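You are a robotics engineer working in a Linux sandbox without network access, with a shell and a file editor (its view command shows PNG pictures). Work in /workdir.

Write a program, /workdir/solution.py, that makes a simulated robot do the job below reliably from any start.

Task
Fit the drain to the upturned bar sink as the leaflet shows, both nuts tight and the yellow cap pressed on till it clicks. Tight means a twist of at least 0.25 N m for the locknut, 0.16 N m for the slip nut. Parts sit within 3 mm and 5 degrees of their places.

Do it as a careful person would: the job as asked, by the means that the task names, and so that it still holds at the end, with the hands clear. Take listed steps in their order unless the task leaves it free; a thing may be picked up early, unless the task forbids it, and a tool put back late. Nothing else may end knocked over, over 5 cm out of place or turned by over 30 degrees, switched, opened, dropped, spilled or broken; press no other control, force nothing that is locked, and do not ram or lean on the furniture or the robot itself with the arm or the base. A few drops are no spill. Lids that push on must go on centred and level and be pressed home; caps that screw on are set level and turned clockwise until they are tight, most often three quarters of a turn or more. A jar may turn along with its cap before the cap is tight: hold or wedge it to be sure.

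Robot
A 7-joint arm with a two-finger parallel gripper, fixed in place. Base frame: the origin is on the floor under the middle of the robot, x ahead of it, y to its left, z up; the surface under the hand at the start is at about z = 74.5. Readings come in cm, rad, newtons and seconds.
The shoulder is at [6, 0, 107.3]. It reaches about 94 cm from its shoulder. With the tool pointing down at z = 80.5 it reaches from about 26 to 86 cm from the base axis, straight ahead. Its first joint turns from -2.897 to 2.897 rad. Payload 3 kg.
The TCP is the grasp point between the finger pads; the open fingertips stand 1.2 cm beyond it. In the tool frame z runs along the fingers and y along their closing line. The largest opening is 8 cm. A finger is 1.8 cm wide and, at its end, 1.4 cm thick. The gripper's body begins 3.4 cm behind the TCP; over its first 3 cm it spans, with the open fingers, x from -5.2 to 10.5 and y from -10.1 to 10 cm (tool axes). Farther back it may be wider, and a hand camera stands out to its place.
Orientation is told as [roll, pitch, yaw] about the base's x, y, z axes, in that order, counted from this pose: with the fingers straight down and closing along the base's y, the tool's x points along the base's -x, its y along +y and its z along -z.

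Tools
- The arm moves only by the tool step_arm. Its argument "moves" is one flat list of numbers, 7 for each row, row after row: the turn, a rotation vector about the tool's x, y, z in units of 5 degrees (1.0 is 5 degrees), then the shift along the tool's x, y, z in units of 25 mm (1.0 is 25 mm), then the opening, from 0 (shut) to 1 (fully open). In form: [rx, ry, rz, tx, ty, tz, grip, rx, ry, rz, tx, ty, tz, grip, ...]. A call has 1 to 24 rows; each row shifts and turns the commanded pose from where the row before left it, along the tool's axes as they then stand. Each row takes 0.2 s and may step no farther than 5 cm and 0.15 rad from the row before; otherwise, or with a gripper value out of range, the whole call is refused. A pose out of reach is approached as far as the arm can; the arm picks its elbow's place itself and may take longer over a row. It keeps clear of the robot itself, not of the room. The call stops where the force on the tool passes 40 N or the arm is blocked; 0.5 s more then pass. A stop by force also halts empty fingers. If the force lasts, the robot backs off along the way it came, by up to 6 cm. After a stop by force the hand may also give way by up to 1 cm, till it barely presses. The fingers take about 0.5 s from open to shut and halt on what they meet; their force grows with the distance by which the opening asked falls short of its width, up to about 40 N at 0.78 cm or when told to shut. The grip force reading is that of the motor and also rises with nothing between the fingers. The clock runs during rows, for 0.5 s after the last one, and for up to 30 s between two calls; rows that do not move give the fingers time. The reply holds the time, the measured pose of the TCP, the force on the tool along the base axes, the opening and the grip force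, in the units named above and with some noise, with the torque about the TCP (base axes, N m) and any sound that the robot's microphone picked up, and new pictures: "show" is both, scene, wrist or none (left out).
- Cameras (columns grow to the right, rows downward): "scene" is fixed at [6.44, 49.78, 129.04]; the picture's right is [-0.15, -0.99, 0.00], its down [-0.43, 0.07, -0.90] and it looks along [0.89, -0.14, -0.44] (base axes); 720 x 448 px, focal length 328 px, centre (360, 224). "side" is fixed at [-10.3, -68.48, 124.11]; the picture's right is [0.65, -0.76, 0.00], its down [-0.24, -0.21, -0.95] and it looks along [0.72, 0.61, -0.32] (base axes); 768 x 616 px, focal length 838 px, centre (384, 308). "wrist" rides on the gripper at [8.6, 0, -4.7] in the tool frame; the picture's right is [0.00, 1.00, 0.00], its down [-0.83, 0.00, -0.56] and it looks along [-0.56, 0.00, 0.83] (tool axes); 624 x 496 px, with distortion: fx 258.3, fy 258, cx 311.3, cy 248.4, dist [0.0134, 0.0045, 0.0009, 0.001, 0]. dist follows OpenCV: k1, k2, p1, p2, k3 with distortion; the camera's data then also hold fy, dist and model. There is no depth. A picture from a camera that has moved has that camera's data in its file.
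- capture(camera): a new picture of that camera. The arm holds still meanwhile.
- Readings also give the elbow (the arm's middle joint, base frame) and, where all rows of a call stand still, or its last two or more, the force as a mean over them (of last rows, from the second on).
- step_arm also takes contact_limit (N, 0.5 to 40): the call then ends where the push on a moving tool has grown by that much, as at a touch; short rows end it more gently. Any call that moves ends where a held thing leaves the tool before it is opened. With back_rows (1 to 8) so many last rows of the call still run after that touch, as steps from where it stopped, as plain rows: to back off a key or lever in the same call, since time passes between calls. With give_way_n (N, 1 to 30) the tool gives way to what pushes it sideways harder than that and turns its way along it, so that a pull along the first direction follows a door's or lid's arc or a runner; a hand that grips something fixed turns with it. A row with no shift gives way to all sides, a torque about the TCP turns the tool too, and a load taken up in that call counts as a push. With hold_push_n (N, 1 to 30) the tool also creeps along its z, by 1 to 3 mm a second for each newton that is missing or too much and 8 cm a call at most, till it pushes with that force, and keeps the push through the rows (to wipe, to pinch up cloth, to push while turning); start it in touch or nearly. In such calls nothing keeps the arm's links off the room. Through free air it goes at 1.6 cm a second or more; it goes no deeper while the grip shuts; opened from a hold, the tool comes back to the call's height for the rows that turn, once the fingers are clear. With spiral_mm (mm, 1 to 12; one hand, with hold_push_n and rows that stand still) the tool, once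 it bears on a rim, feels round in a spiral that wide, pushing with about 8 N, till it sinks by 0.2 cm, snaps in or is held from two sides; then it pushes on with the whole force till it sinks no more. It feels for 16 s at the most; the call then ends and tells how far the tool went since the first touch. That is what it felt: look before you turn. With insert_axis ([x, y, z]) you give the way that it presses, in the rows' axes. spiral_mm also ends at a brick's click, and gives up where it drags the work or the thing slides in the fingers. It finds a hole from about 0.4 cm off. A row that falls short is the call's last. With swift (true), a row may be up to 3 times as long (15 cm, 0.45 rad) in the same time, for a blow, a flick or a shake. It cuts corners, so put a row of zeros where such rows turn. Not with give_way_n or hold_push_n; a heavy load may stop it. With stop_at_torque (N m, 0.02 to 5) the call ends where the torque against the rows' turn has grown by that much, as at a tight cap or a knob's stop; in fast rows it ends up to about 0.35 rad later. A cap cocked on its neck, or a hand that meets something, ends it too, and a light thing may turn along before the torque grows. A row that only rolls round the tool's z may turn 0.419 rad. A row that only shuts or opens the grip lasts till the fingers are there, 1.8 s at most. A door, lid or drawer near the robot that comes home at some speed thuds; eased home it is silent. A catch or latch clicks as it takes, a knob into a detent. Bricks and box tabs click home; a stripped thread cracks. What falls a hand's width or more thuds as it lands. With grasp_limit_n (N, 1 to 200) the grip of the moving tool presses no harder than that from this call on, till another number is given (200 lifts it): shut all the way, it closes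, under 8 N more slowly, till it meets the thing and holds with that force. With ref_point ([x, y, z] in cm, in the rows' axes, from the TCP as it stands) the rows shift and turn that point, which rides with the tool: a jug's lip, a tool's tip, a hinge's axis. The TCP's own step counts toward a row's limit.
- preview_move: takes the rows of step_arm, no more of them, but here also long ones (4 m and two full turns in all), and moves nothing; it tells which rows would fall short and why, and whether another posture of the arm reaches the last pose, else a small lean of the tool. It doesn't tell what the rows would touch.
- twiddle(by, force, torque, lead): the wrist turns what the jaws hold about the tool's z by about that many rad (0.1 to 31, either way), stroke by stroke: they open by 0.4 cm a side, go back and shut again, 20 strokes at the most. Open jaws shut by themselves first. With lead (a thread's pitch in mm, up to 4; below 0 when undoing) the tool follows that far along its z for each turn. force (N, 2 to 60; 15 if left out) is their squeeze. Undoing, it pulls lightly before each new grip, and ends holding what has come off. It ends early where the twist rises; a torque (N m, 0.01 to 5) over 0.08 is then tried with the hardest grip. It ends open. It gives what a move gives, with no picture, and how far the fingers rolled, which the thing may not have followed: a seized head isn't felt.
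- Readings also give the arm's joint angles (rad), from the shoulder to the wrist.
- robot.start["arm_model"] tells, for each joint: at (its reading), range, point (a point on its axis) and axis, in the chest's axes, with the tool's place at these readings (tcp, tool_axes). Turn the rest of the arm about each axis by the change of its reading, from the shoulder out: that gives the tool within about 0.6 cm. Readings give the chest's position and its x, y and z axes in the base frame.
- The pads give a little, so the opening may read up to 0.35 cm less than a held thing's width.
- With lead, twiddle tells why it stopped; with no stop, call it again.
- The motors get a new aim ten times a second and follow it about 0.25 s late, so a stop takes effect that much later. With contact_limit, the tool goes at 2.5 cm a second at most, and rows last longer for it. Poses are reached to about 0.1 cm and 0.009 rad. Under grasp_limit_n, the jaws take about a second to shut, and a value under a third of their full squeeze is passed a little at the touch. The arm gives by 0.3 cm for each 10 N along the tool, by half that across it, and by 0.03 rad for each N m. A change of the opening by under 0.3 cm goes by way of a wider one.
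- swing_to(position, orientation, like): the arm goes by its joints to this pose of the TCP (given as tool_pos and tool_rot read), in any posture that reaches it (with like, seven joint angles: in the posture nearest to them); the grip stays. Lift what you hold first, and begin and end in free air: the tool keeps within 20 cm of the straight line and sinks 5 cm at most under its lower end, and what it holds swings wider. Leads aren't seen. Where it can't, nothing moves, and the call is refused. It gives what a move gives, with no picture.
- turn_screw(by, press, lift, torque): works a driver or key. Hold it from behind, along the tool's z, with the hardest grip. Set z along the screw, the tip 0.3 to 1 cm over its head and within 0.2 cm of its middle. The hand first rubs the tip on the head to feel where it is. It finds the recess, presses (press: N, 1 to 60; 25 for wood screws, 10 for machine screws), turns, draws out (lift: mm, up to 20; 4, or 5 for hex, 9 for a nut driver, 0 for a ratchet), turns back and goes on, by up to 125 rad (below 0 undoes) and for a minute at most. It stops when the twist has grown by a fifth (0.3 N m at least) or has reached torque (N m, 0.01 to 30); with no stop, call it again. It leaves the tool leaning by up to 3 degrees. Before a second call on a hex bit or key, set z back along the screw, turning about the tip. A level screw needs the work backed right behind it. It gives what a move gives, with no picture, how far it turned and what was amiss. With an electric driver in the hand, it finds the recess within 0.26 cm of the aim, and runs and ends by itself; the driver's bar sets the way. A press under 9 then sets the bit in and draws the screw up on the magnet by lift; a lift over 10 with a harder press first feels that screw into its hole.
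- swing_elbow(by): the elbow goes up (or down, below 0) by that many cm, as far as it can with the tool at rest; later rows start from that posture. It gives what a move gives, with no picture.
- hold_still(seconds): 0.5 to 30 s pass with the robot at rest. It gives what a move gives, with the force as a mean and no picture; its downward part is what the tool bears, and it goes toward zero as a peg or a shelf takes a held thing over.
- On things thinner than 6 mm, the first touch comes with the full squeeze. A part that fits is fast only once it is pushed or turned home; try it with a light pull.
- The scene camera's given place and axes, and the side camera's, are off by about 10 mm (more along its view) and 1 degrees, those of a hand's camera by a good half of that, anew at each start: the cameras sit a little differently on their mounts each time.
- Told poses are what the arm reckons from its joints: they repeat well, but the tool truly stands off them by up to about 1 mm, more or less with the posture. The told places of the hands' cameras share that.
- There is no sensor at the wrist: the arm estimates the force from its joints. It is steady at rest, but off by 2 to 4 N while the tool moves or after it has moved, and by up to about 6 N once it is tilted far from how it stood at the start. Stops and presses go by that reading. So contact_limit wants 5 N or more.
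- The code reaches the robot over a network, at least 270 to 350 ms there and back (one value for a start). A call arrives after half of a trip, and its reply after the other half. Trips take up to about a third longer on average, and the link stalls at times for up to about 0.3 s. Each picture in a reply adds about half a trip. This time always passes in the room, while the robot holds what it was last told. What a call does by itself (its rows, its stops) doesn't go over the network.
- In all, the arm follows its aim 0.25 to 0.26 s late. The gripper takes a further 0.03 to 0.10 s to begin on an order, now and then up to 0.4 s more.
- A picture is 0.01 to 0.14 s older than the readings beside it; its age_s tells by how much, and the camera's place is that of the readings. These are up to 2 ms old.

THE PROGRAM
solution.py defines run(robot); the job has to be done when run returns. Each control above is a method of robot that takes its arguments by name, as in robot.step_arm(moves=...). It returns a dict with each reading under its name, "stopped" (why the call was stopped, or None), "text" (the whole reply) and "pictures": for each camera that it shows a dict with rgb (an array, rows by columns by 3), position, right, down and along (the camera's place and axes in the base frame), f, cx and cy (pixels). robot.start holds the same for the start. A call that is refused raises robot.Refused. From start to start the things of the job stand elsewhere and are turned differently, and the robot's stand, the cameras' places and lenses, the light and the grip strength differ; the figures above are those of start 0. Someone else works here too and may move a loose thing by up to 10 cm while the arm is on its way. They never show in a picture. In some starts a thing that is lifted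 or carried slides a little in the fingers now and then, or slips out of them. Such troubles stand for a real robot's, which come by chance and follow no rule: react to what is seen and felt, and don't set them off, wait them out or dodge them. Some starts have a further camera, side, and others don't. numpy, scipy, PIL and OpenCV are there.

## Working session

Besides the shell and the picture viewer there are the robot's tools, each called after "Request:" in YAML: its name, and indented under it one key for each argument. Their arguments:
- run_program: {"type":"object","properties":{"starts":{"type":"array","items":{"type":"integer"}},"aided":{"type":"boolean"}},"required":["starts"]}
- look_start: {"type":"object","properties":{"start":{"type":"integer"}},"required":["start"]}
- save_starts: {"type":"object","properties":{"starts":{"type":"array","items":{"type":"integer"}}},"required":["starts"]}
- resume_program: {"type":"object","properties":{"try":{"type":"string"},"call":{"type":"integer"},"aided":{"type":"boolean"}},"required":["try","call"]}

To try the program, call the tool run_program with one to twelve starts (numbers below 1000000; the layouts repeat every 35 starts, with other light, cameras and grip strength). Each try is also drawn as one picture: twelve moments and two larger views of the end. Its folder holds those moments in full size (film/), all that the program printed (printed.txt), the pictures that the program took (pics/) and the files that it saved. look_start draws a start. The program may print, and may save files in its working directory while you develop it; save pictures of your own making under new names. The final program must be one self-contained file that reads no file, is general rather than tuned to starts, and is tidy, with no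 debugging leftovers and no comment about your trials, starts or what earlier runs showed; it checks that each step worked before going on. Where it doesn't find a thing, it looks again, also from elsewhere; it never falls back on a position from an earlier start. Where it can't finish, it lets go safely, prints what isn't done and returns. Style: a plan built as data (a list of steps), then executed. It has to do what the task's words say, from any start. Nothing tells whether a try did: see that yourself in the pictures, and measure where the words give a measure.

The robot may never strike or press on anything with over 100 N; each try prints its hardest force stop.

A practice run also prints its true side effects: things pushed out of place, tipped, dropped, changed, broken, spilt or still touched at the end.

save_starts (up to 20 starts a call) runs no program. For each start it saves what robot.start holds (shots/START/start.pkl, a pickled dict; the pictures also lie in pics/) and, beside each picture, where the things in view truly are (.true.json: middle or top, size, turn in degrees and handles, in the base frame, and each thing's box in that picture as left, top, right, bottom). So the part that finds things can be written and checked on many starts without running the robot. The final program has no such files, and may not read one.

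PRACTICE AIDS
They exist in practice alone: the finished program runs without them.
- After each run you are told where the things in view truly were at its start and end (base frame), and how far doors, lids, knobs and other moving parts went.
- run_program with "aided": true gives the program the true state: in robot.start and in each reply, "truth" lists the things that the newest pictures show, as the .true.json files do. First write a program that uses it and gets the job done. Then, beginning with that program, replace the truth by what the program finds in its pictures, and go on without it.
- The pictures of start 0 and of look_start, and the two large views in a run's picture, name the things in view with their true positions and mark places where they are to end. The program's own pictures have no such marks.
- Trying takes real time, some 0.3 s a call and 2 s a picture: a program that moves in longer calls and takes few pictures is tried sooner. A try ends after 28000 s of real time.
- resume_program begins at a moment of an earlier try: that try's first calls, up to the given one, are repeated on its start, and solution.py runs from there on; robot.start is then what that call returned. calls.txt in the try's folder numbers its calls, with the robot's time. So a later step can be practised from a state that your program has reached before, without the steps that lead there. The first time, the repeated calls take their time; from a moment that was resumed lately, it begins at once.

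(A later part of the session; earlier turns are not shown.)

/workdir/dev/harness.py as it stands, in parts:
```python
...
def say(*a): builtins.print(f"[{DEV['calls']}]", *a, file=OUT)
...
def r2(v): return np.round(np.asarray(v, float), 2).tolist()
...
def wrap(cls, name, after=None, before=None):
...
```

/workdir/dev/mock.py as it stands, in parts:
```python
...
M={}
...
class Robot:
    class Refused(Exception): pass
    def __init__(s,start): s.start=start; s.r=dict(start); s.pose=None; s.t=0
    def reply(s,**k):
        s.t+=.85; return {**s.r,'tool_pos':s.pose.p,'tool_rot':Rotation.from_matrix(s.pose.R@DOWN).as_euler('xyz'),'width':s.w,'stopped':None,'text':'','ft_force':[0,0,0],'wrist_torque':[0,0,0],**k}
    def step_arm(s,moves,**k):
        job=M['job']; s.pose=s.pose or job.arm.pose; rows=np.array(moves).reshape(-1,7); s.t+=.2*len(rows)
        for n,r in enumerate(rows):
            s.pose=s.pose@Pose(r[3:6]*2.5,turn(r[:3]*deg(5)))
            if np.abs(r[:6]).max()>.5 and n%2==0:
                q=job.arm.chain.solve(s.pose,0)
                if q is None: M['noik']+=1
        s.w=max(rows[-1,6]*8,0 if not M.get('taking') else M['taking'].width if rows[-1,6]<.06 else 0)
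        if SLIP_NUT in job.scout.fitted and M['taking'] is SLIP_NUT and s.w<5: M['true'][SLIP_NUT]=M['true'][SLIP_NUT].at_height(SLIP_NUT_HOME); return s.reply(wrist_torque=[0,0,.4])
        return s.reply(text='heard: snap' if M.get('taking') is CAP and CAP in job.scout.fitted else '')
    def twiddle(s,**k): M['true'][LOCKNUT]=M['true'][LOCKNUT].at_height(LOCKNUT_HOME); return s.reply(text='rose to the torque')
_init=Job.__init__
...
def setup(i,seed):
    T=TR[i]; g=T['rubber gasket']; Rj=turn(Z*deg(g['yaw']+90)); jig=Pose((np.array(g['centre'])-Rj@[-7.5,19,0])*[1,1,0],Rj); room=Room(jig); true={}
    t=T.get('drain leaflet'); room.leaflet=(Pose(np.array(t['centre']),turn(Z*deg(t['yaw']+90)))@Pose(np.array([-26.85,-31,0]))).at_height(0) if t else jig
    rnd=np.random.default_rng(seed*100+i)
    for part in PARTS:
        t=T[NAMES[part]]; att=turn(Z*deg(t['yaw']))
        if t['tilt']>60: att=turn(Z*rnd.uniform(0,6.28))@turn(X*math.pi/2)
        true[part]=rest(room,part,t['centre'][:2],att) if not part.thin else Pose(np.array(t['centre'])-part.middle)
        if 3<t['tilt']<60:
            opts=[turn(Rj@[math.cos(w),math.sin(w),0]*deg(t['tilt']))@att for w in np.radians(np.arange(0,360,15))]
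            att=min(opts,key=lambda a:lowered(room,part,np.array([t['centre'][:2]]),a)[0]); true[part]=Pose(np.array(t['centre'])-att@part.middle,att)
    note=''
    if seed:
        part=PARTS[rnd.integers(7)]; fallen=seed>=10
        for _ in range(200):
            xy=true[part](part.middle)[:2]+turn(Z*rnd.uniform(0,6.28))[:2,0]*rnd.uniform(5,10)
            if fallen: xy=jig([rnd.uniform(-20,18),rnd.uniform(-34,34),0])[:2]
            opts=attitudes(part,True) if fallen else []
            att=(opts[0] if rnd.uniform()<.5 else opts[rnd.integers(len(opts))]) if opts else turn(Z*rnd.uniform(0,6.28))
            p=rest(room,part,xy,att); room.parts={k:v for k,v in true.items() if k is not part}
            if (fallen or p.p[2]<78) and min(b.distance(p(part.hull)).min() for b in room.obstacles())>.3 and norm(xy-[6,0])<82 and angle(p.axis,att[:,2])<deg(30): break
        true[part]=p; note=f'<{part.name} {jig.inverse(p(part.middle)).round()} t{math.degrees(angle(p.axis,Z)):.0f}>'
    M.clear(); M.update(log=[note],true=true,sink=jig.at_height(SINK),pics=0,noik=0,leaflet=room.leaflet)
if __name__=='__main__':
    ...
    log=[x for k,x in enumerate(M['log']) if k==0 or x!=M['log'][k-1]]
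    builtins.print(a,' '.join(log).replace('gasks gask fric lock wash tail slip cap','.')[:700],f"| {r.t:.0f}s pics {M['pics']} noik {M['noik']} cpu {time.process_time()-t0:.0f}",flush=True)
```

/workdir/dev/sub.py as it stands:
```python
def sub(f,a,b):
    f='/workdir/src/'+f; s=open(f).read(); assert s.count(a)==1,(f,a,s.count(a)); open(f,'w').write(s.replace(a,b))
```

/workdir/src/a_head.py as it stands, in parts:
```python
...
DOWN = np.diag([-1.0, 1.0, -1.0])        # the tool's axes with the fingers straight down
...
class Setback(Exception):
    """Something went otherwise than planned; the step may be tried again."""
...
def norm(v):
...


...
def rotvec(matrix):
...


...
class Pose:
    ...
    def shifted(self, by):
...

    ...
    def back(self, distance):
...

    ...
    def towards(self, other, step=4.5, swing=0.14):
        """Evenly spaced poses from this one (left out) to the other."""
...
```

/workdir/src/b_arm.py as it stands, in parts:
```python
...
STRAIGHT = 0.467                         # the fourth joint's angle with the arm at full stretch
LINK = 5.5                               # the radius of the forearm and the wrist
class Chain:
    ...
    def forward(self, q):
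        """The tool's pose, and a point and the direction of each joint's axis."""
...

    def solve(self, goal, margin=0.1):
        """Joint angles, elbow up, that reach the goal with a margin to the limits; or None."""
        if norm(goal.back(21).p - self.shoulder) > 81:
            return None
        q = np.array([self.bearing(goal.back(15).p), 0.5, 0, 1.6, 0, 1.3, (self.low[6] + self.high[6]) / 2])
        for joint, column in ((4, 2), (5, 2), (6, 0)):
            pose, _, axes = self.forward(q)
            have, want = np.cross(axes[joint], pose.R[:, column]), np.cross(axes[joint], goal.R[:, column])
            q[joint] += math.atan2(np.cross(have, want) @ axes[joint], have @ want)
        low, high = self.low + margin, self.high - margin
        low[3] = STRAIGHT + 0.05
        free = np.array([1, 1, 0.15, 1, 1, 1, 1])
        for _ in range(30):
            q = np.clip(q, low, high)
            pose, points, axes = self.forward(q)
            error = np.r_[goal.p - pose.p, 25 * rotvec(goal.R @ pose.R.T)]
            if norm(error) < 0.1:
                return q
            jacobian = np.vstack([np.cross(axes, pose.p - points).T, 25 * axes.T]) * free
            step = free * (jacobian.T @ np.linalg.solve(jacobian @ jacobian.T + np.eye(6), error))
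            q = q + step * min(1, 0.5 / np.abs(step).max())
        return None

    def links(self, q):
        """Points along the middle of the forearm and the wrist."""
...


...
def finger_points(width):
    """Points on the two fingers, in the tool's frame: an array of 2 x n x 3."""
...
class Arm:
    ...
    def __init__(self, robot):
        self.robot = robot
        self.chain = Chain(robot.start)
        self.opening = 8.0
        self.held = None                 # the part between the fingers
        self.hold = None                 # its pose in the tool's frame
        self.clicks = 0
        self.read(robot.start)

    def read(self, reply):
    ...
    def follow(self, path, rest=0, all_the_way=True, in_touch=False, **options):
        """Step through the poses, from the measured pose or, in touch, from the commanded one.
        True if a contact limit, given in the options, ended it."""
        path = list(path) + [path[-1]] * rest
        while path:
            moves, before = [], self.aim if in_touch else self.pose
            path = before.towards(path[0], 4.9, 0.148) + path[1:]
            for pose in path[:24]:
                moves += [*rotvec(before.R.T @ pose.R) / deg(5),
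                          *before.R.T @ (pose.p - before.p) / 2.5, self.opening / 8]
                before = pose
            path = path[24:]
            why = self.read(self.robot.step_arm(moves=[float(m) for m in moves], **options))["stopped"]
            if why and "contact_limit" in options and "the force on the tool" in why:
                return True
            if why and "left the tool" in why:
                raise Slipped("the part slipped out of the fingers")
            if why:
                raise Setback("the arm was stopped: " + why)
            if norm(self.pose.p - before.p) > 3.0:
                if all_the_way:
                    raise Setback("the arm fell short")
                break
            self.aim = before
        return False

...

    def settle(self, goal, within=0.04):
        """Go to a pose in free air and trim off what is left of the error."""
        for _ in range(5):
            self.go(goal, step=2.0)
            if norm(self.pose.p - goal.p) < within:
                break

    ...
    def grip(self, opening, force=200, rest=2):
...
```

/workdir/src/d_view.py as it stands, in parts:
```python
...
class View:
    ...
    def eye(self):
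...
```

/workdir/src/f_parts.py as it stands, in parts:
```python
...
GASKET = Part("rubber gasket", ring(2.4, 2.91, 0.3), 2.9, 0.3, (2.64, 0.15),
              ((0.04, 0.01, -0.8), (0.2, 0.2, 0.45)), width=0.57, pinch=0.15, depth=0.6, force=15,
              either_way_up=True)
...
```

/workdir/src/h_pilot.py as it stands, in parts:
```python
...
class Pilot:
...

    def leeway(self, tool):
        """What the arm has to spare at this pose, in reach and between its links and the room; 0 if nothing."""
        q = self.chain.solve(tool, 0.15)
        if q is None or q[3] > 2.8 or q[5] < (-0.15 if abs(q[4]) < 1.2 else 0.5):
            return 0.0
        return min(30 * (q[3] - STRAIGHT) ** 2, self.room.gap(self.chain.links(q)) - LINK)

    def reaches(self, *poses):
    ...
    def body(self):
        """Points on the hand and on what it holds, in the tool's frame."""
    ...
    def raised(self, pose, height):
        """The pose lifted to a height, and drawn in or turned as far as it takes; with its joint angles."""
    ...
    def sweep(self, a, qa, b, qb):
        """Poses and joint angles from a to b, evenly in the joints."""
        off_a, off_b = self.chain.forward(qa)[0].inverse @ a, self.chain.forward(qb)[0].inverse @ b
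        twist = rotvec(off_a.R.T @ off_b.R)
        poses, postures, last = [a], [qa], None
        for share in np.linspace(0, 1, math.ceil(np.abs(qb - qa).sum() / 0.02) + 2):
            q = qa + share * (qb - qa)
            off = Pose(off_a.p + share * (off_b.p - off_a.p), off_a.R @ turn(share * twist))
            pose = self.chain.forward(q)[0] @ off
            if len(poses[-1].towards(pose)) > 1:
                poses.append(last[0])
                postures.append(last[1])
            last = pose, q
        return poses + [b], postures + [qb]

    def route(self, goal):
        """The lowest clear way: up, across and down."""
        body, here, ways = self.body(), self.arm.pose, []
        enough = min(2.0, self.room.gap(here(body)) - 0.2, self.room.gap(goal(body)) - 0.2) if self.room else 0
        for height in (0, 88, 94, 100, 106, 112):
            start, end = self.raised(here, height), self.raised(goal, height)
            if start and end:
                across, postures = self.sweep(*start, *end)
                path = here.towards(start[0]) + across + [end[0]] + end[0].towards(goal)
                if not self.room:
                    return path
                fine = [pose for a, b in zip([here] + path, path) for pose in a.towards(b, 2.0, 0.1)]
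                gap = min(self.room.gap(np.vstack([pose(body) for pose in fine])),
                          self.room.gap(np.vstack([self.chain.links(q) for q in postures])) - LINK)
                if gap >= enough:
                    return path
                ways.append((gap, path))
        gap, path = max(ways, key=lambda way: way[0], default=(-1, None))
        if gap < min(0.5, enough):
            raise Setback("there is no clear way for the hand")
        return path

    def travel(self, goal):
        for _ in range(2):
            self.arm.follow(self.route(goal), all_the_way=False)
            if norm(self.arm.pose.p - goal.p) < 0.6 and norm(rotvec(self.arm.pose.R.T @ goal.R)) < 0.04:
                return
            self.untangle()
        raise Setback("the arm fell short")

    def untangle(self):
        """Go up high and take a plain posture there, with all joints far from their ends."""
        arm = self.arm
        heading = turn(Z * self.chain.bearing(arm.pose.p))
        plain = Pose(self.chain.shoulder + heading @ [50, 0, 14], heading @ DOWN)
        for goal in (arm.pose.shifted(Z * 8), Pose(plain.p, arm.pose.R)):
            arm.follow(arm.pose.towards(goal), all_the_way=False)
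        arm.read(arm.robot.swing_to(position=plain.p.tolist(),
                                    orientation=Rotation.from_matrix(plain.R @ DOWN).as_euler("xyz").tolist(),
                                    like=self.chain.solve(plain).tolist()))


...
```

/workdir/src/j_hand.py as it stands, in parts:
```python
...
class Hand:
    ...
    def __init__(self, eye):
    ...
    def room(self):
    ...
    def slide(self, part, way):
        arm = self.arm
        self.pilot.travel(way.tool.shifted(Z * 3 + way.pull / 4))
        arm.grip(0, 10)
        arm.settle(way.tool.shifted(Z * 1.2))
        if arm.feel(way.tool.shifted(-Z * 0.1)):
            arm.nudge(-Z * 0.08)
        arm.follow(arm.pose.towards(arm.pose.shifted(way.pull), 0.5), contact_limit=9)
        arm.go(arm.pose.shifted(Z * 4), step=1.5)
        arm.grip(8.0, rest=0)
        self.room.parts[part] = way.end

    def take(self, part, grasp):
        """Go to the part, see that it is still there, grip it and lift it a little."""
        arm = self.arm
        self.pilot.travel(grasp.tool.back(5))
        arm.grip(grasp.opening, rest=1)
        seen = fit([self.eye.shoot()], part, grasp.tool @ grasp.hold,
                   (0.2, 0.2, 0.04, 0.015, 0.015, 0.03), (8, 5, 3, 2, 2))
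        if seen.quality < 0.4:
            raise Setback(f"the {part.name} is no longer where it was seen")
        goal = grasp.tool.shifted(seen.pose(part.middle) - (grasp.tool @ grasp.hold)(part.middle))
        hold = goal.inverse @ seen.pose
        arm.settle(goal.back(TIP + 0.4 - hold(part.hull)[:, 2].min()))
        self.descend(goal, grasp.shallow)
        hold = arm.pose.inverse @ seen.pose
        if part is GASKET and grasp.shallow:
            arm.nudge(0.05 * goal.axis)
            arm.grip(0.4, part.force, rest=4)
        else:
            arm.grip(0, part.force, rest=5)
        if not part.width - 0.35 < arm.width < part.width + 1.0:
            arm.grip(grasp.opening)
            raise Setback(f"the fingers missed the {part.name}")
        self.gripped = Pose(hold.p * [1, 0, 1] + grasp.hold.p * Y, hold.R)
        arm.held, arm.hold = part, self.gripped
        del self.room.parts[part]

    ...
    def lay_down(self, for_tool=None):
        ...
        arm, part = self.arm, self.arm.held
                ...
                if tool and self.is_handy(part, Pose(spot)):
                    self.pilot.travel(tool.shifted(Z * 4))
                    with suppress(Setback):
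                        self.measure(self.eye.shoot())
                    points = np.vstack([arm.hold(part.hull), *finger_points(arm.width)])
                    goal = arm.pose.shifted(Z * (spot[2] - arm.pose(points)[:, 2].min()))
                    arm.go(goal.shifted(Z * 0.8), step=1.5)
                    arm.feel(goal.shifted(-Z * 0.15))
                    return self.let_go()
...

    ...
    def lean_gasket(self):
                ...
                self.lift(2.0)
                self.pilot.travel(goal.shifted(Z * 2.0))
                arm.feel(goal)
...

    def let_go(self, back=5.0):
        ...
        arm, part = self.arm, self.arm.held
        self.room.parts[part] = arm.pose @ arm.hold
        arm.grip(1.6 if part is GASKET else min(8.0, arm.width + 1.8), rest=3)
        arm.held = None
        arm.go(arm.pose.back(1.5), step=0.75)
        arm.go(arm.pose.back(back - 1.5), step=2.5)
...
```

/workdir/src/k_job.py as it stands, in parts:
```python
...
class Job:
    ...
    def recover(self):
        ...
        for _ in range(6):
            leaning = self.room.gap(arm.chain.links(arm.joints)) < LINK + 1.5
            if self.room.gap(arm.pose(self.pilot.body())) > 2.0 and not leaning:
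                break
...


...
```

```bash
cd /workdir/dev; cp -r ../src /tmp/src_v1; python3 - <<'EOF'
from sub import sub
sub('b_arm.py', '''    def solve(self, goal, margin=0.1):''', '''    def step(self, q, goal, free=1.0):
        """The least turn of the joints towards the goal, and how far off that is."""
        pose, points, axes = self.forward(q)
        error = np.r_[goal.p - pose.p, 25 * rotvec(goal.R @ pose.R.T)]
        jacobian = np.vstack([np.cross(axes, pose.p - points).T, 25 * axes.T]) * free
        step = free * (jacobian.T @ np.linalg.solve(jacobian @ jacobian.T + np.eye(6), error))
        return step * 0.5 / max(0.5, np.abs(step).max()), norm(error)

    def track(self, q, path):
        """The postures that the arm takes by itself along a path; its elbow drifts as the tool turns."""
        postures = []
        for pose in path:
            for _ in range(3):
                q = np.clip(q + self.step(q, pose)[0], self.low, self.high)
            postures.append(q)
        return postures

    def solve(self, goal, margin=0.1):''')
sub('b_arm.py', '''        free = np.array([1, 1, 0.15, 1, 1, 1, 1])
        for _ in range(30):
            q = np.clip(q, low, high)
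            pose, points, axes = self.forward(q)
            error = np.r_[goal.p - pose.p, 25 * rotvec(goal.R @ pose.R.T)]
            if norm(error) < 0.1:
                return q
            jacobian = np.vstack([np.cross(axes, pose.p - points).T, 25 * axes.T]) * free
            step = free * (jacobian.T @ np.linalg.solve(jacobian @ jacobian.T + np.eye(6), error))
            q = q + step * min(1, 0.5 / np.abs(step).max())
        return None
''', '''        for _ in range(30):
            q = np.clip(q, low, high)
            step, error = self.step(q, goal, free=np.array([1, 1, 0.15, 1, 1, 1, 1]))
            if error < 0.1:
                return q
            q = q + step
        return None
''')
sub('b_arm.py', '''        self.clicks = 0
''', '''        self.clicks = 0
        self.barred = []                 # goals on the way to which a link met something
''')
sub('b_arm.py', '''        path = list(path) + [path[-1]] * rest
''', '''        goal = path[-1]
        path = list(path) + [goal] * rest
''')
sub('b_arm.py', '''            if why:
                raise Setback("the arm was stopped: " + why)
''', '''            if why and "blocked" in why:
                self.barred.append(goal)
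            if why:
                raise Setback("the arm was stopped: " + why)
''')
sub('b_arm.py', '''    def settle(self, goal, within=0.04):''', '''    def swing(self, goal, posture):
        orientation = Rotation.from_matrix(goal.R @ DOWN).as_euler("xyz")
        self.read(self.robot.swing_to(position=goal.p.tolist(), orientation=orientation.tolist(),
                                      like=posture.tolist()))

    def settle(self, goal, within=0.04):''')
sub('h_pilot.py', '''    def leeway(self, tool):
        """What the arm has to spare at this pose, in reach and between its links and the room; 0 if nothing."""
        q = self.chain.solve(tool, 0.15)
        if q is None or q[3] > 2.8 or q[5] < (-0.15 if abs(q[4]) < 1.2 else 0.5):
            return 0.0
        return min(30 * (q[3] - STRAIGHT) ** 2, self.room.gap(self.chain.links(q)) - LINK)
''', '''    def link_gap(self, *postures):
        return self.room.gap(np.vstack([self.chain.links(q) for q in postures])) - LINK

    def leeway(self, tool):
        """What the arm has to spare at this pose, in reach and between its links and the room; 0 if nothing."""
        q = self.chain.solve(tool, 0.15)
        if q is None or q[3] > 2.8 or q[5] < (-0.15 if abs(q[4]) < 1.2 else 0.5):
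            return 0.0
        if any(norm(tool.p - goal.p) < 5.5 and norm(rotvec(goal.R.T @ tool.R)) < 0.35 for goal in self.arm.barred):
            return 0.0
        return min(30 * (q[3] - STRAIGHT) ** 2, self.link_gap(q))
''')
sub('h_pilot.py', '''        """Poses and joint angles from a to b, evenly in the joints."""''', '''        """Poses from a to b, evenly in the joints."""''')
sub('h_pilot.py', '''        poses, postures, last = [a], [qa], None
''', '''        poses, last = [a], None
''')
sub('h_pilot.py', '''                poses.append(last[0])
                postures.append(last[1])
            last = pose, q
        return poses + [b], postures + [qb]
''', '''                poses.append(last)
            last = pose
        return poses + [b]
''')
sub('h_pilot.py', '''                across, postures = self.sweep(*start, *end)
                path = here.towards(start[0]) + across + [end[0]] + end[0].towards(goal)
                if not self.room:
                    return path
                fine = [pose for a, b in zip([here] + path, path) for pose in a.towards(b, 2.0, 0.1)]
                gap = min(self.room.gap(np.vstack([pose(body) for pose in fine])),
                          self.room.gap(np.vstack([self.chain.links(q) for q in postures])) - LINK)
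''', '''                up, across = here.towards(start[0]), self.sweep(*start, *end)
                path = up + across + [end[0]] + end[0].towards(goal)
                if not self.room:
                    return path
                fine = [pose for a, b in zip([here] + path, path) for pose in a.towards(b, 2.0, 0.1)]
                gap = min(self.room.gap(np.vstack([pose(body) for pose in fine])),
                          self.link_gap(*self.chain.track(self.arm.joints, up + across)[len(up):]))
''')
sub('h_pilot.py', '''    def travel(self, goal):
        for _ in range(2):
            self.arm.follow(self.route(goal), all_the_way=False)
''', '''    def drifts_close(self, path):
        """Whether the elbow's drift would leave the links close to something, and closer than planned."""
        planned, drifted = self.chain.solve(path[-1], 0.05), self.chain.track(self.arm.joints, path)[-1]
        return planned is not None and self.link_gap(drifted) < min(7.0, self.link_gap(planned) - 0.7)

    def travel(self, goal):
        for _ in range(2):
            path = self.route(goal)
            above = self.room and self.drifts_close(path) and self.raised(goal, goal.p[2] + 8)
            if above:                    # set the elbow upright there first
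                self.arm.follow(self.route(above[0]), all_the_way=False)
                with suppress(self.arm.robot.Refused):
                    self.arm.swing(*above)
                path = self.route(goal)
            self.arm.follow(path, all_the_way=False)
''')
sub('h_pilot.py', '''        arm.read(arm.robot.swing_to(position=plain.p.tolist(),
                                    orientation=Rotation.from_matrix(plain.R @ DOWN).as_euler("xyz").tolist(),
                                    like=self.chain.solve(plain).tolist()))
''', '''        arm.swing(plain, self.chain.solve(plain))
''')
sub('k_job.py', '''            leaning = self.room.gap(arm.chain.links(arm.joints)) < LINK + 1.5
''', '''            leaning = self.pilot.link_gap(arm.joints) < 1.5
''')
sub('j_hand.py', '''                    points = np.vstack([arm.hold(part.hull), *finger_points(arm.width)])
                    goal = arm.pose.shifted(Z * (spot[2] - arm.pose(points)[:, 2].min()))
''', '''                    tips = arm.pose(np.vstack(finger_points(arm.width))) - Z * 0.3     # with room to open
                    lowest = np.vstack([arm.pose(arm.hold(part.hull)), tips])[:, 2].min()
                    goal = arm.pose.shifted(Z * (spot[2] - lowest))
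''')
sub('j_hand.py', '''        self.room.parts[part] = arm.pose @ arm.hold
        arm.grip(1.6 if part is GASKET else min(8.0, arm.width + 1.8), rest=3)
        arm.held = None
''', '''        self.room.parts[part], arm.held = arm.pose @ arm.hold, None
        arm.grip(1.6 if part is GASKET else min(8.0, arm.width + 1.8), rest=3)
''')
EOF
grep -n "lowest" ../src/j_hand.py
```

```text
274:            lowest = (part.hull @ turn(Y * deg(tilt)).T)[:, 2].min()
276:                tool = self.holding_at(spot - Z * lowest, tilt)
282:                    lowest = np.vstack([arm.pose(arm.hold(part.hull)), tips])[:, 2].min()
283:                    goal = arm.pose.shifted(Z * (spot[2] - lowest))
```

```bash
cd /workdir/dev; python3 - <<'EOF'
from sub import sub
sub('j_hand.py', '''                    lowest = np.vstack([arm.pose(arm.hold(part.hull)), tips])[:, 2].min()
                    goal = arm.pose.shifted(Z * (spot[2] - lowest))
''', '''                    points = np.vstack([arm.pose(arm.hold(part.hull)), tips])
                    goal = arm.pose.shifted(Z * (spot[2] - points[:, 2].min()))
''')
sub('h_pilot.py', '''    def travel(self, goal):
        for _ in range(2):
            path = self.route(goal)
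            above = self.room and self.drifts_close(path) and self.raised(goal, goal.p[2] + 8)
            if above:                    # set the elbow upright there first
                self.arm.follow(self.route(above[0]), all_the_way=False)
                with suppress(self.arm.robot.Refused):
                    self.arm.swing(*above)
                path = self.route(goal)
''', '''    def right_elbow(self, goal):
        """Go to free air over the goal, and take the planned posture there."""
        for above, posture in filter(None, (self.raised(goal, goal.p[2] + rise) for rise in (8, 14, 20))):
            if min(self.room.gap(above(self.body())), self.link_gap(posture)) > 4.0:
                self.arm.follow(self.route(above), all_the_way=False)
                if norm(self.arm.pose.p - above.p) < 1.0:
                    with suppress(self.arm.robot.Refused):
                        self.arm.swing(above, posture)
                return

    def travel(self, goal):
        for _ in range(2):
            path = self.route(goal)
            if self.room and self.drifts_close(path):
                self.right_elbow(goal)
                path = self.route(goal)
''')
s=open('mock.py').read()
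s=s.replace("def __init__(s,start): s.start=start; s.r=dict(start); s.pose=None; s.t=0","def __init__(s,start): s.start=start; s.r=dict(start); s.pose=None; s.t=0; s.q=np.array(start['joint angles']); s.w=8")
s=s.replace("'width':s.w,","'width':s.w,'joint angles':s.q,")
s=s.replace("""            if np.abs(r[:6]).max()>.5 and n%2==0:
                q=job.arm.chain.solve(s.pose,0)
                if q is None: M['noik']+=1
""","""            if np.abs(r[:6]).max()>.02:
                ch=job.arm.chain; s.q=ch.track(s.q,[s.pose])[0]
                if ch.step(s.q,s.pose)[1]>.5:
                    s.q=ch.track(s.q,[s.pose]*4)[-1]
                    if ch.step(s.q,s.pose)[1]>.5:
                        M['noik']+=1; q=ch.solve(s.pose,0); s.q=s.q if q is None else q
                if job.room:
                    g=job.pilot.link_gap(s.q)
                    if g<M['gap'][0]: M['gap']=(round(g,1),[f.name for f in traceback.extract_stack() if f.name not in ('<module>','run','step_arm','follow')][-4:])
""")
s=s.replace("    def twiddle(s,**k):","""    def swing_to(s,position,orientation,like):
        job=M['job']; ch=job.arm.chain; goal=Pose(np.array(position),Rotation.from_euler('xyz',orientation).as_matrix()@DOWN); like=np.array(like)
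        qs=[s.q+f*(like-s.q) for f in np.linspace(0,1,11)]; ps=[ch.forward(q)[0] for q in qs]
        M['log'].append('SWING(dq%.1f dev%.1f gap%.1f link%.1f)'%(np.abs(like-s.q).max(),max(norm(p.p-goal.p) for p in ps),min(job.room.gap(p(job.pilot.body())) for p in ps),job.pilot.link_gap(*qs)))
        s.q=like; s.pose=goal; return s.reply()
    def swing_elbow(s,by):
        q=M['job'].arm.chain.solve(s.pose,0); s.q=s.q if q is None else q; return s.reply()
    def twiddle(s,**k):""")
s=s.replace("pics=0,noik=0,","pics=0,noik=0,gap=(99,),")
s=s.replace("noik {M['noik']} cpu","noik {M['noik']} gap {M['gap']} cpu")
open('mock.py','w').write(s)
EOF
cd ..; time W=420 dev/mk $(seq 0 34)
```

```text
0  gasks gask fric lock wash SWING(dq0.7 dev2.4 gap10.2 link12.2) tail slip cap | 595s pics 61 noik 1 gap (np.float64(3.0), ['take', 'take', 'descend', 'feel']) cpu 16
1  cap/36 laid [ -2. -20.] t0 gasks gask fric lock wash tail/-60 laid [-18. -28.] t12 tail slip SWING(dq0.4 dev0.9 gap8.1 link11.8) cap | 664s pics 69 noik 1 gap (np.float64(3.0), ['take', 'take', 'descend', 'feel']) cpu 20
2  slip/12n laid [ -8. -22.] t0 . | 632s pics 65 noik 0 gap (np.float64(1.5), ['take', 'take', 'descend', 'feel']) cpu 17
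3  SWING(dq0.2 dev0.2 gap9.5 link10.5) slip/60 laid [-18. -16.] t12 . | 653s pics 65 noik 1 gap (np.float64(3.4), ['tighten_slip_nut', 'turn_till_tight', 'rewind']) cpu 18
4  slip/24 laid [ -2. -18.] t0 gasks gask frics lock wash tail slip cap | 604s pics 65 noik 0 gap (np.float64(3.4), ['tighten_slip_nut', 'turn_till_tight', 'rewind']) cpu 16
5  cap/12 laid [ -2. -26.] t0 . | 616s pics 65 noik 0 gap (np.float64(3.2), ['take', 'take', 'descend', 'feel']) cpu 17
6  slip/42 SWING(dq0.8 dev1.9 gap9.0 link10.1) laid [-20. -28.] t0 gasks gask fric lock wash/12 laid [-20. -14.] t0 SWING(dq0.0 dev0.0 gap12.1 link16.8) wash tail slip cap | 672s pics 69 noik 1 gap (np.float64(1.4), ['take', 'take', 'descend', 'feel']) cpu 20
7  gasks gask fric lock SWING(dq0.7 dev3.8 gap7.1 link7.7) wash/12 laid [ -6. -18.] t0 wash tail slip cap | 653s pics 65 noik 0 gap (np.float64(1.6), ['put_on', 'lay_down', 'feel']) cpu 18
8  SWING(dq1.0 dev2.7 gap4.8 link8.7) slide [  9. -18.] SWING(dq0.8 dev4.3 gap8.8 link7.6) tail/36 laid [-10. -26.] t0 slip/48 laid [-18. -18.] t12 cap/-12 laid [ -4. -18.] t0 gasks gask fric lock wash tail slip SWING(dq0.3 dev0.3 gap5.7 link12.2) cap | 789s pics 77 noik 0 gap (np.float64(1.1), ['take', 'slide', 'slide', 'feel']) cpu 50
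9  cap/12 laid [ -8. -18.] t0 . | 619s pics 65 noik 0 gap (np.float64(1.7), ['bring_near', 'lay_down', 'feel']) cpu 17
10  . SWING(dq0.4 dev0.8 gap8.8 link10.1) | 585s pics 61 noik 0 gap (np.float64(3.4), ['tighten_slip_nut', 'turn_till_tight', 'rewind']) cpu 15
11  . | 556s pics 61 noik 0 gap (np.float64(2.2), ['take', 'take', 'descend', 'feel']) cpu 14
12  gasks gask fric lock wash/12 laid [-10. -18.] t0 wash tail slip cap | 625s pics 65 noik 2 gap (np.float64(3.1), ['take', 'take', 'descend', 'feel']) cpu 17
13  gasks gask fric lock wash/12 laid [-18. -22.] t0 wash tail slip SWING(dq0.4 dev0.6 gap9.9 link6.1) cap | 604s pics 65 noik 0 gap (np.float64(2.8), ['take', 'take', 'descend', 'feel']) cpu 17
14  cap/12 SWING(dq0.2 dev0.3 gap7.8 link13.2) laid [  0. -22.] t0 gasks gask fric lock wash tail SWING(dq0.2 dev0.2 gap12.1 link8.9) slip SWING(dq0.6 dev1.9 gap9.2 link10.8) cap | 608s pics 65 noik 0 gap (np.float64(3.4), ['tighten_slip_nut', 'turn_till_tight', 'rewind']) cpu 16
15  gasks gask fric lock wash tail SWING(dq1.0 dev5.3 gap8.4 link10.4) slip SWING(dq0.4 dev0.7 gap9.5 link3.7) cap | 578s pics 61 noik 1 gap (np.float64(2.9), ['take', 'take', 'descend', 'feel']) cpu 15
16  cap/12 laid [ -0. -26.] t0 gasks gask fric/24 laid [-18.  20.] t0 frics lock wash tail slip cap | 640s pics 69 noik 0 gap (np.float64(2.3), ['bring_near', 'lay_down', 'feel']) cpu 17
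17  gasks gask fric lock wash SWING(dq0.6 dev2.1 gap8.2 link10.5) tail slip cap | 567s pics 61 noik 0 gap (np.float64(3.4), ['tighten_slip_nut', 'turn_till_tight', 'rewind']) cpu 14
18  slip/12 laid [-18. -16.] t0 cap/12 laid [  6. -20.] t0 gasks gask fric lock/12 laid [-4. 26.] t0 lock wash tail slip SWING(dq0.5 dev1.1 gap8.7 link10.6) cap | 704s pics 73 noik 0 gap (np.float64(3.4), ['tighten_slip_nut', 'turn_till_tight', 'rewind']) cpu 23
19  tail laid [-18. -28.] t0 slip/12 laid [  2. -26.] t0 gasks gask fric lock wash/-12 laid [-20.  -4.] t0 wash tail slip cap | 723s pics 75 noik 0 gap (np.float64(3.4), ['tighten_slip_nut', 'turn_till_tight', 'rewind']) cpu 24
20  cap/60n laid [ -4. -20.] t12 gasks gask fric lock/12 laid [-20.  28.] t0 lock wash tail slip cap | 672s pics 69 noik 0 gap (np.float64(3.4), ['tighten_slip_nut', 'turn_till_tight', 'rewind']) cpu 17
21  . | 585s pics 61 noik 1 gap (np.float64(-1.0), ['take', 'take', 'descend', 'feel']) cpu 16
22  . | 606s pics 61 noik 0 gap (np.float64(2.5), ['take', 'take', 'descend', 'feel']) cpu 16
23  cap laid [  2. -20.] t0 . | 619s pics 65 noik 0 gap (np.float64(3.0), ['take', 'take', 'descend', 'feel']) cpu 17
24  cap/24 laid [ -2. -26.] t0 gasks gask fric lock wash tail slip SWING(dq0.3 dev0.4 gap8.5 link10.0) cap | 635s pics 65 noik 0 gap (np.float64(2.8), ['take', 'take', 'descend', 'feel']) cpu 16
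25  cap laid [ -0. -18.] t0 gasks gask fric lock wash/-12 laid [-20.  -4.] t0 wash tail slip SWING(dq0.4 dev0.5 gap6.0 link11.1) cap | 656s pics 69 noik 0 gap (np.float64(2.4), ['take', 'take', 'descend', 'feel']) cpu 18
26  gasks gask fric lock SWING(dq0.6 dev2.0 gap9.8 link8.2) wash tail SWING(dq0.4 dev0.4 gap7.9 link12.5) slip cap | 604s pics 61 noik 0 gap (np.float64(3.4), ['tighten_slip_nut', 'turn_till_tight', 'rewind']) cpu 15
27  slip laid [ -6. -18.] t0 gasks gask fric lock wash tail slip SWING(dq0.6 dev0.8 gap6.5 link9.9) cap | 622s pics 65 noik 0 gap (np.float64(3.4), ['tighten_slip_nut', 'turn_till_tight', 'rewind']) cpu 16
28  . SWING(dq0.8 dev3.1 gap8.5 link11.0) | 612s pics 61 noik 0 gap (np.float64(3.4), ['tighten_slip_nut', 'turn_till_tight', 'rewind']) cpu 16
29  cap/12 laid [-18. -16.] t0 gasks gask fric lock wash tail SWING(dq1.0 dev3.7 gap10.2 link10.5) slip cap | 585s pics 65 noik 0 gap (np.float64(3.4), ['tighten_slip_nut', 'turn_till_tight', 'rewind']) cpu 15
30  slip/12 laid [ -8. -18.] t0 gasks gask fric lock wash/24 laid [-18. -28.] t0 wash tail/72 laid [-18. -24.] t0 tail slip cap | 703s pics 73 noik 0 gap (np.float64(1.7), ['bring_near', 'lay_down', 'feel']) cpu 18
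31  gasks gask fric lock wash/12 laid [-20.  14.] t0 wash tail/60 laid [-18. -16.] t0 tail slip cap | 646s pics 69 noik 0 gap (np.float64(3.4), ['tighten_slip_nut', 'turn_till_tight', 'rewind']) cpu 17
32  . | 559s pics 61 noik 0 gap (np.float64(3.2), ['take', 'take', 'descend', 'feel']) cpu 14
33  gasks gask fric lock wash tail/12 laid [ -2. -22.] t0 tail slip cap | 608s pics 65 noik 0 gap (np.float64(3.4), ['tighten_slip_nut', 'turn_till_tight', 'rewind']) cpu 16
34  . | 568s pics 61 noik 1 gap (np.float64(3.4), ['tighten_slip_nut', 'turn_till_tight', 'rewind']) cpu 14
real	5m22.680s
user	10m33.624s
sys	0m4.515s
```

```bash
cd /workdir/dev; python3 - <<'EOF'
from sub import sub
sub('h_pilot.py', '''self.link_gap(drifted) < min(7.0, self.link_gap(planned) - 0.7)''', '''self.link_gap(drifted) < min(4.5, self.link_gap(planned) - 0.5)''')
sub('h_pilot.py', '''        for above, posture in filter(None, (self.raised(goal, goal.p[2] + rise) for rise in (8, 14, 20))):
            if min(self.room.gap(above(self.body())), self.link_gap(posture)) > 4.0:
                self.arm.follow(self.route(above), all_the_way=False)
                if norm(self.arm.pose.p - above.p) < 1.0:
                    with suppress(self.arm.robot.Refused):
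                        self.arm.swing(above, posture)
                return

    def travel(self, goal):
        for _ in range(2):
            path = self.route(goal)
            if self.room and self.drifts_close(path):
''', '''        arm, body = self.arm, self.body()
        for above, posture in filter(None, (self.raised(goal, goal.p[2] + rise) for rise in (8, 14, 20))):
            if min(self.room.gap(above(body)), self.link_gap(posture)) < 4.0:
                continue
            arm.follow(self.route(above), all_the_way=False)
            swung = np.linspace(arm.joints, posture, 9)
            if min(self.link_gap(*swung), *(self.room.gap(self.chain.forward(q)[0](body)) for q in swung)) > 2.5:
                with suppress(arm.robot.Refused):
                    return arm.swing(above, posture)

    def travel(self, goal, then=None):
        """Go to the goal, in a posture that also suits the pose close by which is to follow."""
        for _ in range(2):
            path = self.route(goal)
            if self.room and self.drifts_close(path + goal.towards(then or goal)):
''')
sub('j_hand.py', '''self.pilot.travel(way.tool.shifted(Z * 3 + way.pull / 4))''', '''self.pilot.travel(way.tool.shifted(Z * 3 + way.pull / 4), then=way.tool)''')
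sub('j_hand.py', '''self.pilot.travel(grasp.tool.back(5))''', '''self.pilot.travel(grasp.tool.back(5), then=grasp.tool)''')
sub('j_hand.py', '''self.pilot.travel(tool.shifted(Z * 4))''', '''self.pilot.travel(tool.shifted(Z * 4), then=tool)''')
sub('j_hand.py', '''self.pilot.travel(goal.shifted(Z * 2.0))''', '''self.pilot.travel(goal.shifted(Z * 2.0), then=goal)''')
EOF
cd ..; sed -i "s/M\['gap'\]=(round(g,1),\(.*\)\[-4:\])/M['gap']=(float(round(g,1)),'\/'.join(\1[-4:]))/" dev/mock.py; grep -n "M\['gap'\]=" dev/mock.py; time W=420 dev/mk $(seq 0 34)
```

```text
65:                    if g<M['gap'][0]: M['gap']=(float(round(g,1)),'/'.join([f.name for f in traceback.extract_stack() if f.name not in ('<module>','run','step_arm','follow')][-4:]))
0  . | 590s pics 61 noik 1 gap (3.0, 'take/take/descend/feel') cpu 16
1  cap/36 laid [ -2. -20.] t0 gasks gask fric lock wash tail/-60 laid [-18. -28.] t12 tail slip cap | 656s pics 69 noik 1 gap (3.0, 'take/take/descend/feel') cpu 18
2  slip/12n laid [ -8. -22.] t0 . | 632s pics 65 noik 0 gap (1.5, 'take/take/descend/feel') cpu 16
3  SWING(dq0.2 dev0.2 gap9.5 link10.5) slip/60 laid [-18. -16.] t12 . | 653s pics 65 noik 1 gap (3.4, 'tighten_slip_nut/turn_till_tight/rewind') cpu 18
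4  SWING(dq0.0 dev0.0 gap8.2 link10.1) slip/24 laid [ -2. -18.] t0 gasks gask frics lock wash tail slip cap | 607s pics 65 noik 0 gap (3.4, 'tighten_slip_nut/turn_till_tight/rewind') cpu 15
5  cap/12 laid [ -2. -26.] t0 . | 616s pics 65 noik 0 gap (3.2, 'take/take/descend/feel') cpu 15
6  slip/42 SWING(dq0.8 dev1.9 gap9.0 link10.1) laid [-20. -28.] t0 gasks gask fric lock wash/12 laid [-20. -14.] t0 wash tail slip cap | 670s pics 69 noik 1 gap (1.4, 'take/take/descend/feel') cpu 18
7  gasks gask fric lock SWING(dq0.7 dev3.8 gap7.1 link7.7) wash/12 laid [ -6. -18.] t0 wash tail slip cap | 653s pics 65 noik 0 gap (1.6, 'put_on/lay_down/feel') cpu 18
8  SWING(dq1.0 dev2.7 gap4.8 link8.7) slide [  9. -18.] SWING(dq0.8 dev4.3 gap8.8 link7.6) tail/36 laid [-10. -26.] t0 slip/48 laid [-18. -18.] t12 cap/-12 laid [ -4. -18.] t0 . | 786s pics 77 noik 0 gap (1.1, 'take/slide/slide/feel') cpu 53
9  cap/12 laid [ -8. -18.] t0 . | 619s pics 65 noik 0 gap (1.7, 'bring_near/lay_down/feel') cpu 16
10  . SWING(dq0.4 dev0.8 gap8.8 link10.1) | 585s pics 61 noik 0 gap (3.4, 'tighten_slip_nut/turn_till_tight/rewind') cpu 16
11  . | 556s pics 61 noik 0 gap (2.2, 'take/take/descend/feel') cpu 14
12  gasks gask fric lock wash/12 laid [-10. -18.] t0 wash tail slip cap | 625s pics 65 noik 2 gap (3.1, 'take/take/descend/feel') cpu 18
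13  gasks gask fric lock wash/12 laid [-18. -22.] t0 wash tail slip SWING(dq0.4 dev0.6 gap9.9 link6.1) cap | 604s pics 65 noik 0 gap (2.8, 'take/take/descend/feel') cpu 18
14  cap/12 laid [ -0. -22.] t0 gasks gask fric lock wash tail SWING(dq0.4 dev0.9 gap11.5 link7.8) slip cap SWING(dq0.6 dev2.0 gap7.4 link8.7) | 606s pics 65 noik 0 gap (3.4, 'tighten_slip_nut/turn_till_tight/rewind') cpu 17
15  gasks gask fric lock wash tail slip SWING(dq0.9 dev5.0 gap6.7 link8.8) SWING(dq0.4 dev0.9 gap9.4 link3.4) cap | 577s pics 61 noik 1 gap (2.9, 'take/take/descend/feel') cpu 16
16  cap/12 laid [ -0. -26.] t0 gasks gask fric/24 laid [-18.  20.] t0 frics lock wash tail slip cap | 640s pics 69 noik 0 gap (2.3, 'bring_near/lay_down/feel') cpu 17
17  gasks gask fric lock wash SWING(dq0.6 dev2.1 gap8.2 link10.5) tail slip cap | 567s pics 61 noik 0 gap (3.4, 'tighten_slip_nut/turn_till_tight/rewind') cpu 16
18  slip/12 laid [-18. -16.] t0 cap/12 laid [  6. -20.] t0 gasks gask fric lock/12 laid [-4. 26.] t0 lock wash tail slip SWING(dq0.5 dev1.1 gap8.7 link10.6) cap | 704s pics 73 noik 0 gap (3.4, 'tighten_slip_nut/turn_till_tight/rewind') cpu 23
19  tail laid [-18. -28.] t0 slip/12 laid [  2. -26.] t0 gasks gask fric lock wash/-12 laid [-20.  -4.] t0 wash tail slip cap | 723s pics 75 noik 0 gap (3.4, 'tighten_slip_nut/turn_till_tight/rewind') cpu 27
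20  cap/60n laid [ -4. -20.] t12 gasks gask fric lock/12 laid [-20.  28.] t0 lock wash tail slip cap | 672s pics 69 noik 0 gap (3.4, 'tighten_slip_nut/turn_till_tight/rewind') cpu 22
21  gasks gask fric lock wash tail slip SWING(dq0.9 dev5.0 gap5.5 link5.8) cap | 588s pics 61 noik 0 gap (1.4, 'take/take/descend/feel') cpu 19
22  . | 606s pics 61 noik 0 gap (2.5, 'take/take/descend/feel') cpu 21
23  cap laid [  2. -20.] t0 . | 619s pics 65 noik 0 gap (3.0, 'take/take/descend/feel') cpu 21
24  cap/24 laid [ -2. -26.] t0 . | 632s pics 65 noik 0 gap (2.8, 'take/take/descend/feel') cpu 20
25  cap laid [ -0. -18.] t0 gasks gask fric lock wash/-12 laid [-20.  -4.] t0 wash tail slip SWING(dq0.4 dev0.5 gap6.0 link11.1) cap | 656s pics 69 noik 0 gap (2.4, 'take/take/descend/feel') cpu 24
26  gasks gask fric lock SWING(dq0.6 dev2.0 gap9.8 link8.2) wash tail slip cap | 601s pics 61 noik 0 gap (3.4, 'tighten_slip_nut/turn_till_tight/rewind') cpu 20
27  slip laid [ -6. -18.] t0 gasks gask fric lock wash tail slip SWING(dq0.6 dev0.8 gap6.5 link9.9) cap | 622s pics 65 noik 0 gap (3.4, 'tighten_slip_nut/turn_till_tight/rewind') cpu 21
28  . | 609s pics 61 noik 0 gap (3.4, 'tighten_slip_nut/turn_till_tight/rewind') cpu 21
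29  cap/12 laid [-18. -16.] t0 . | 582s pics 65 noik 1 gap (3.4, 'tighten_slip_nut/turn_till_tight/rewind') cpu 20
30  slip/12 laid [ -8. -18.] t0 gasks gask fric lock wash/24 laid [-18. -28.] t0 wash tail/72 laid [-18. -24.] t0 tail slip cap | 703s pics 73 noik 0 gap (1.7, 'bring_near/lay_down/feel') cpu 24
31  gasks gask fric lock wash/12 laid [-20.  14.] t0 wash tail/60 laid [-18. -16.] t0 tail slip cap SWING(dq0.5 dev1.0 gap8.9 link10.6) | 649s pics 69 noik 0 gap (3.4, 'tighten_slip_nut/turn_till_tight/rewind') cpu 24
32  . | 559s pics 61 noik 0 gap (3.2, 'take/take/descend/feel') cpu 19
33  gasks gask fric lock wash tail/12 laid [ -2. -22.] t0 tail slip cap | 608s pics 65 noik 0 gap (3.4, 'tighten_slip_nut/turn_till_tight/rewind') cpu 22
34  . | 568s pics 61 noik 1 gap (3.4, 'tighten_slip_nut/turn_till_tight/rewind') cpu 19
real	6m18.333s
user	11m52.258s
sys	0m4.917s
```

```bash
cd /workdir; cat >> dev/harness.py <<'EOF'
wrap(Arm, 'swing', lambda r, a, g, q: say('SWUNG', r2(a.pose.p - g.p), r2(a.joints - q), a.reply['stopped']), before=lambda a, g, q: say('swing', r2(g.p), r2(a.joints), '->', r2(q)))
EOF
dev/build; awk 'length>120' src/*.py
```

```text
2067 solution.py
```

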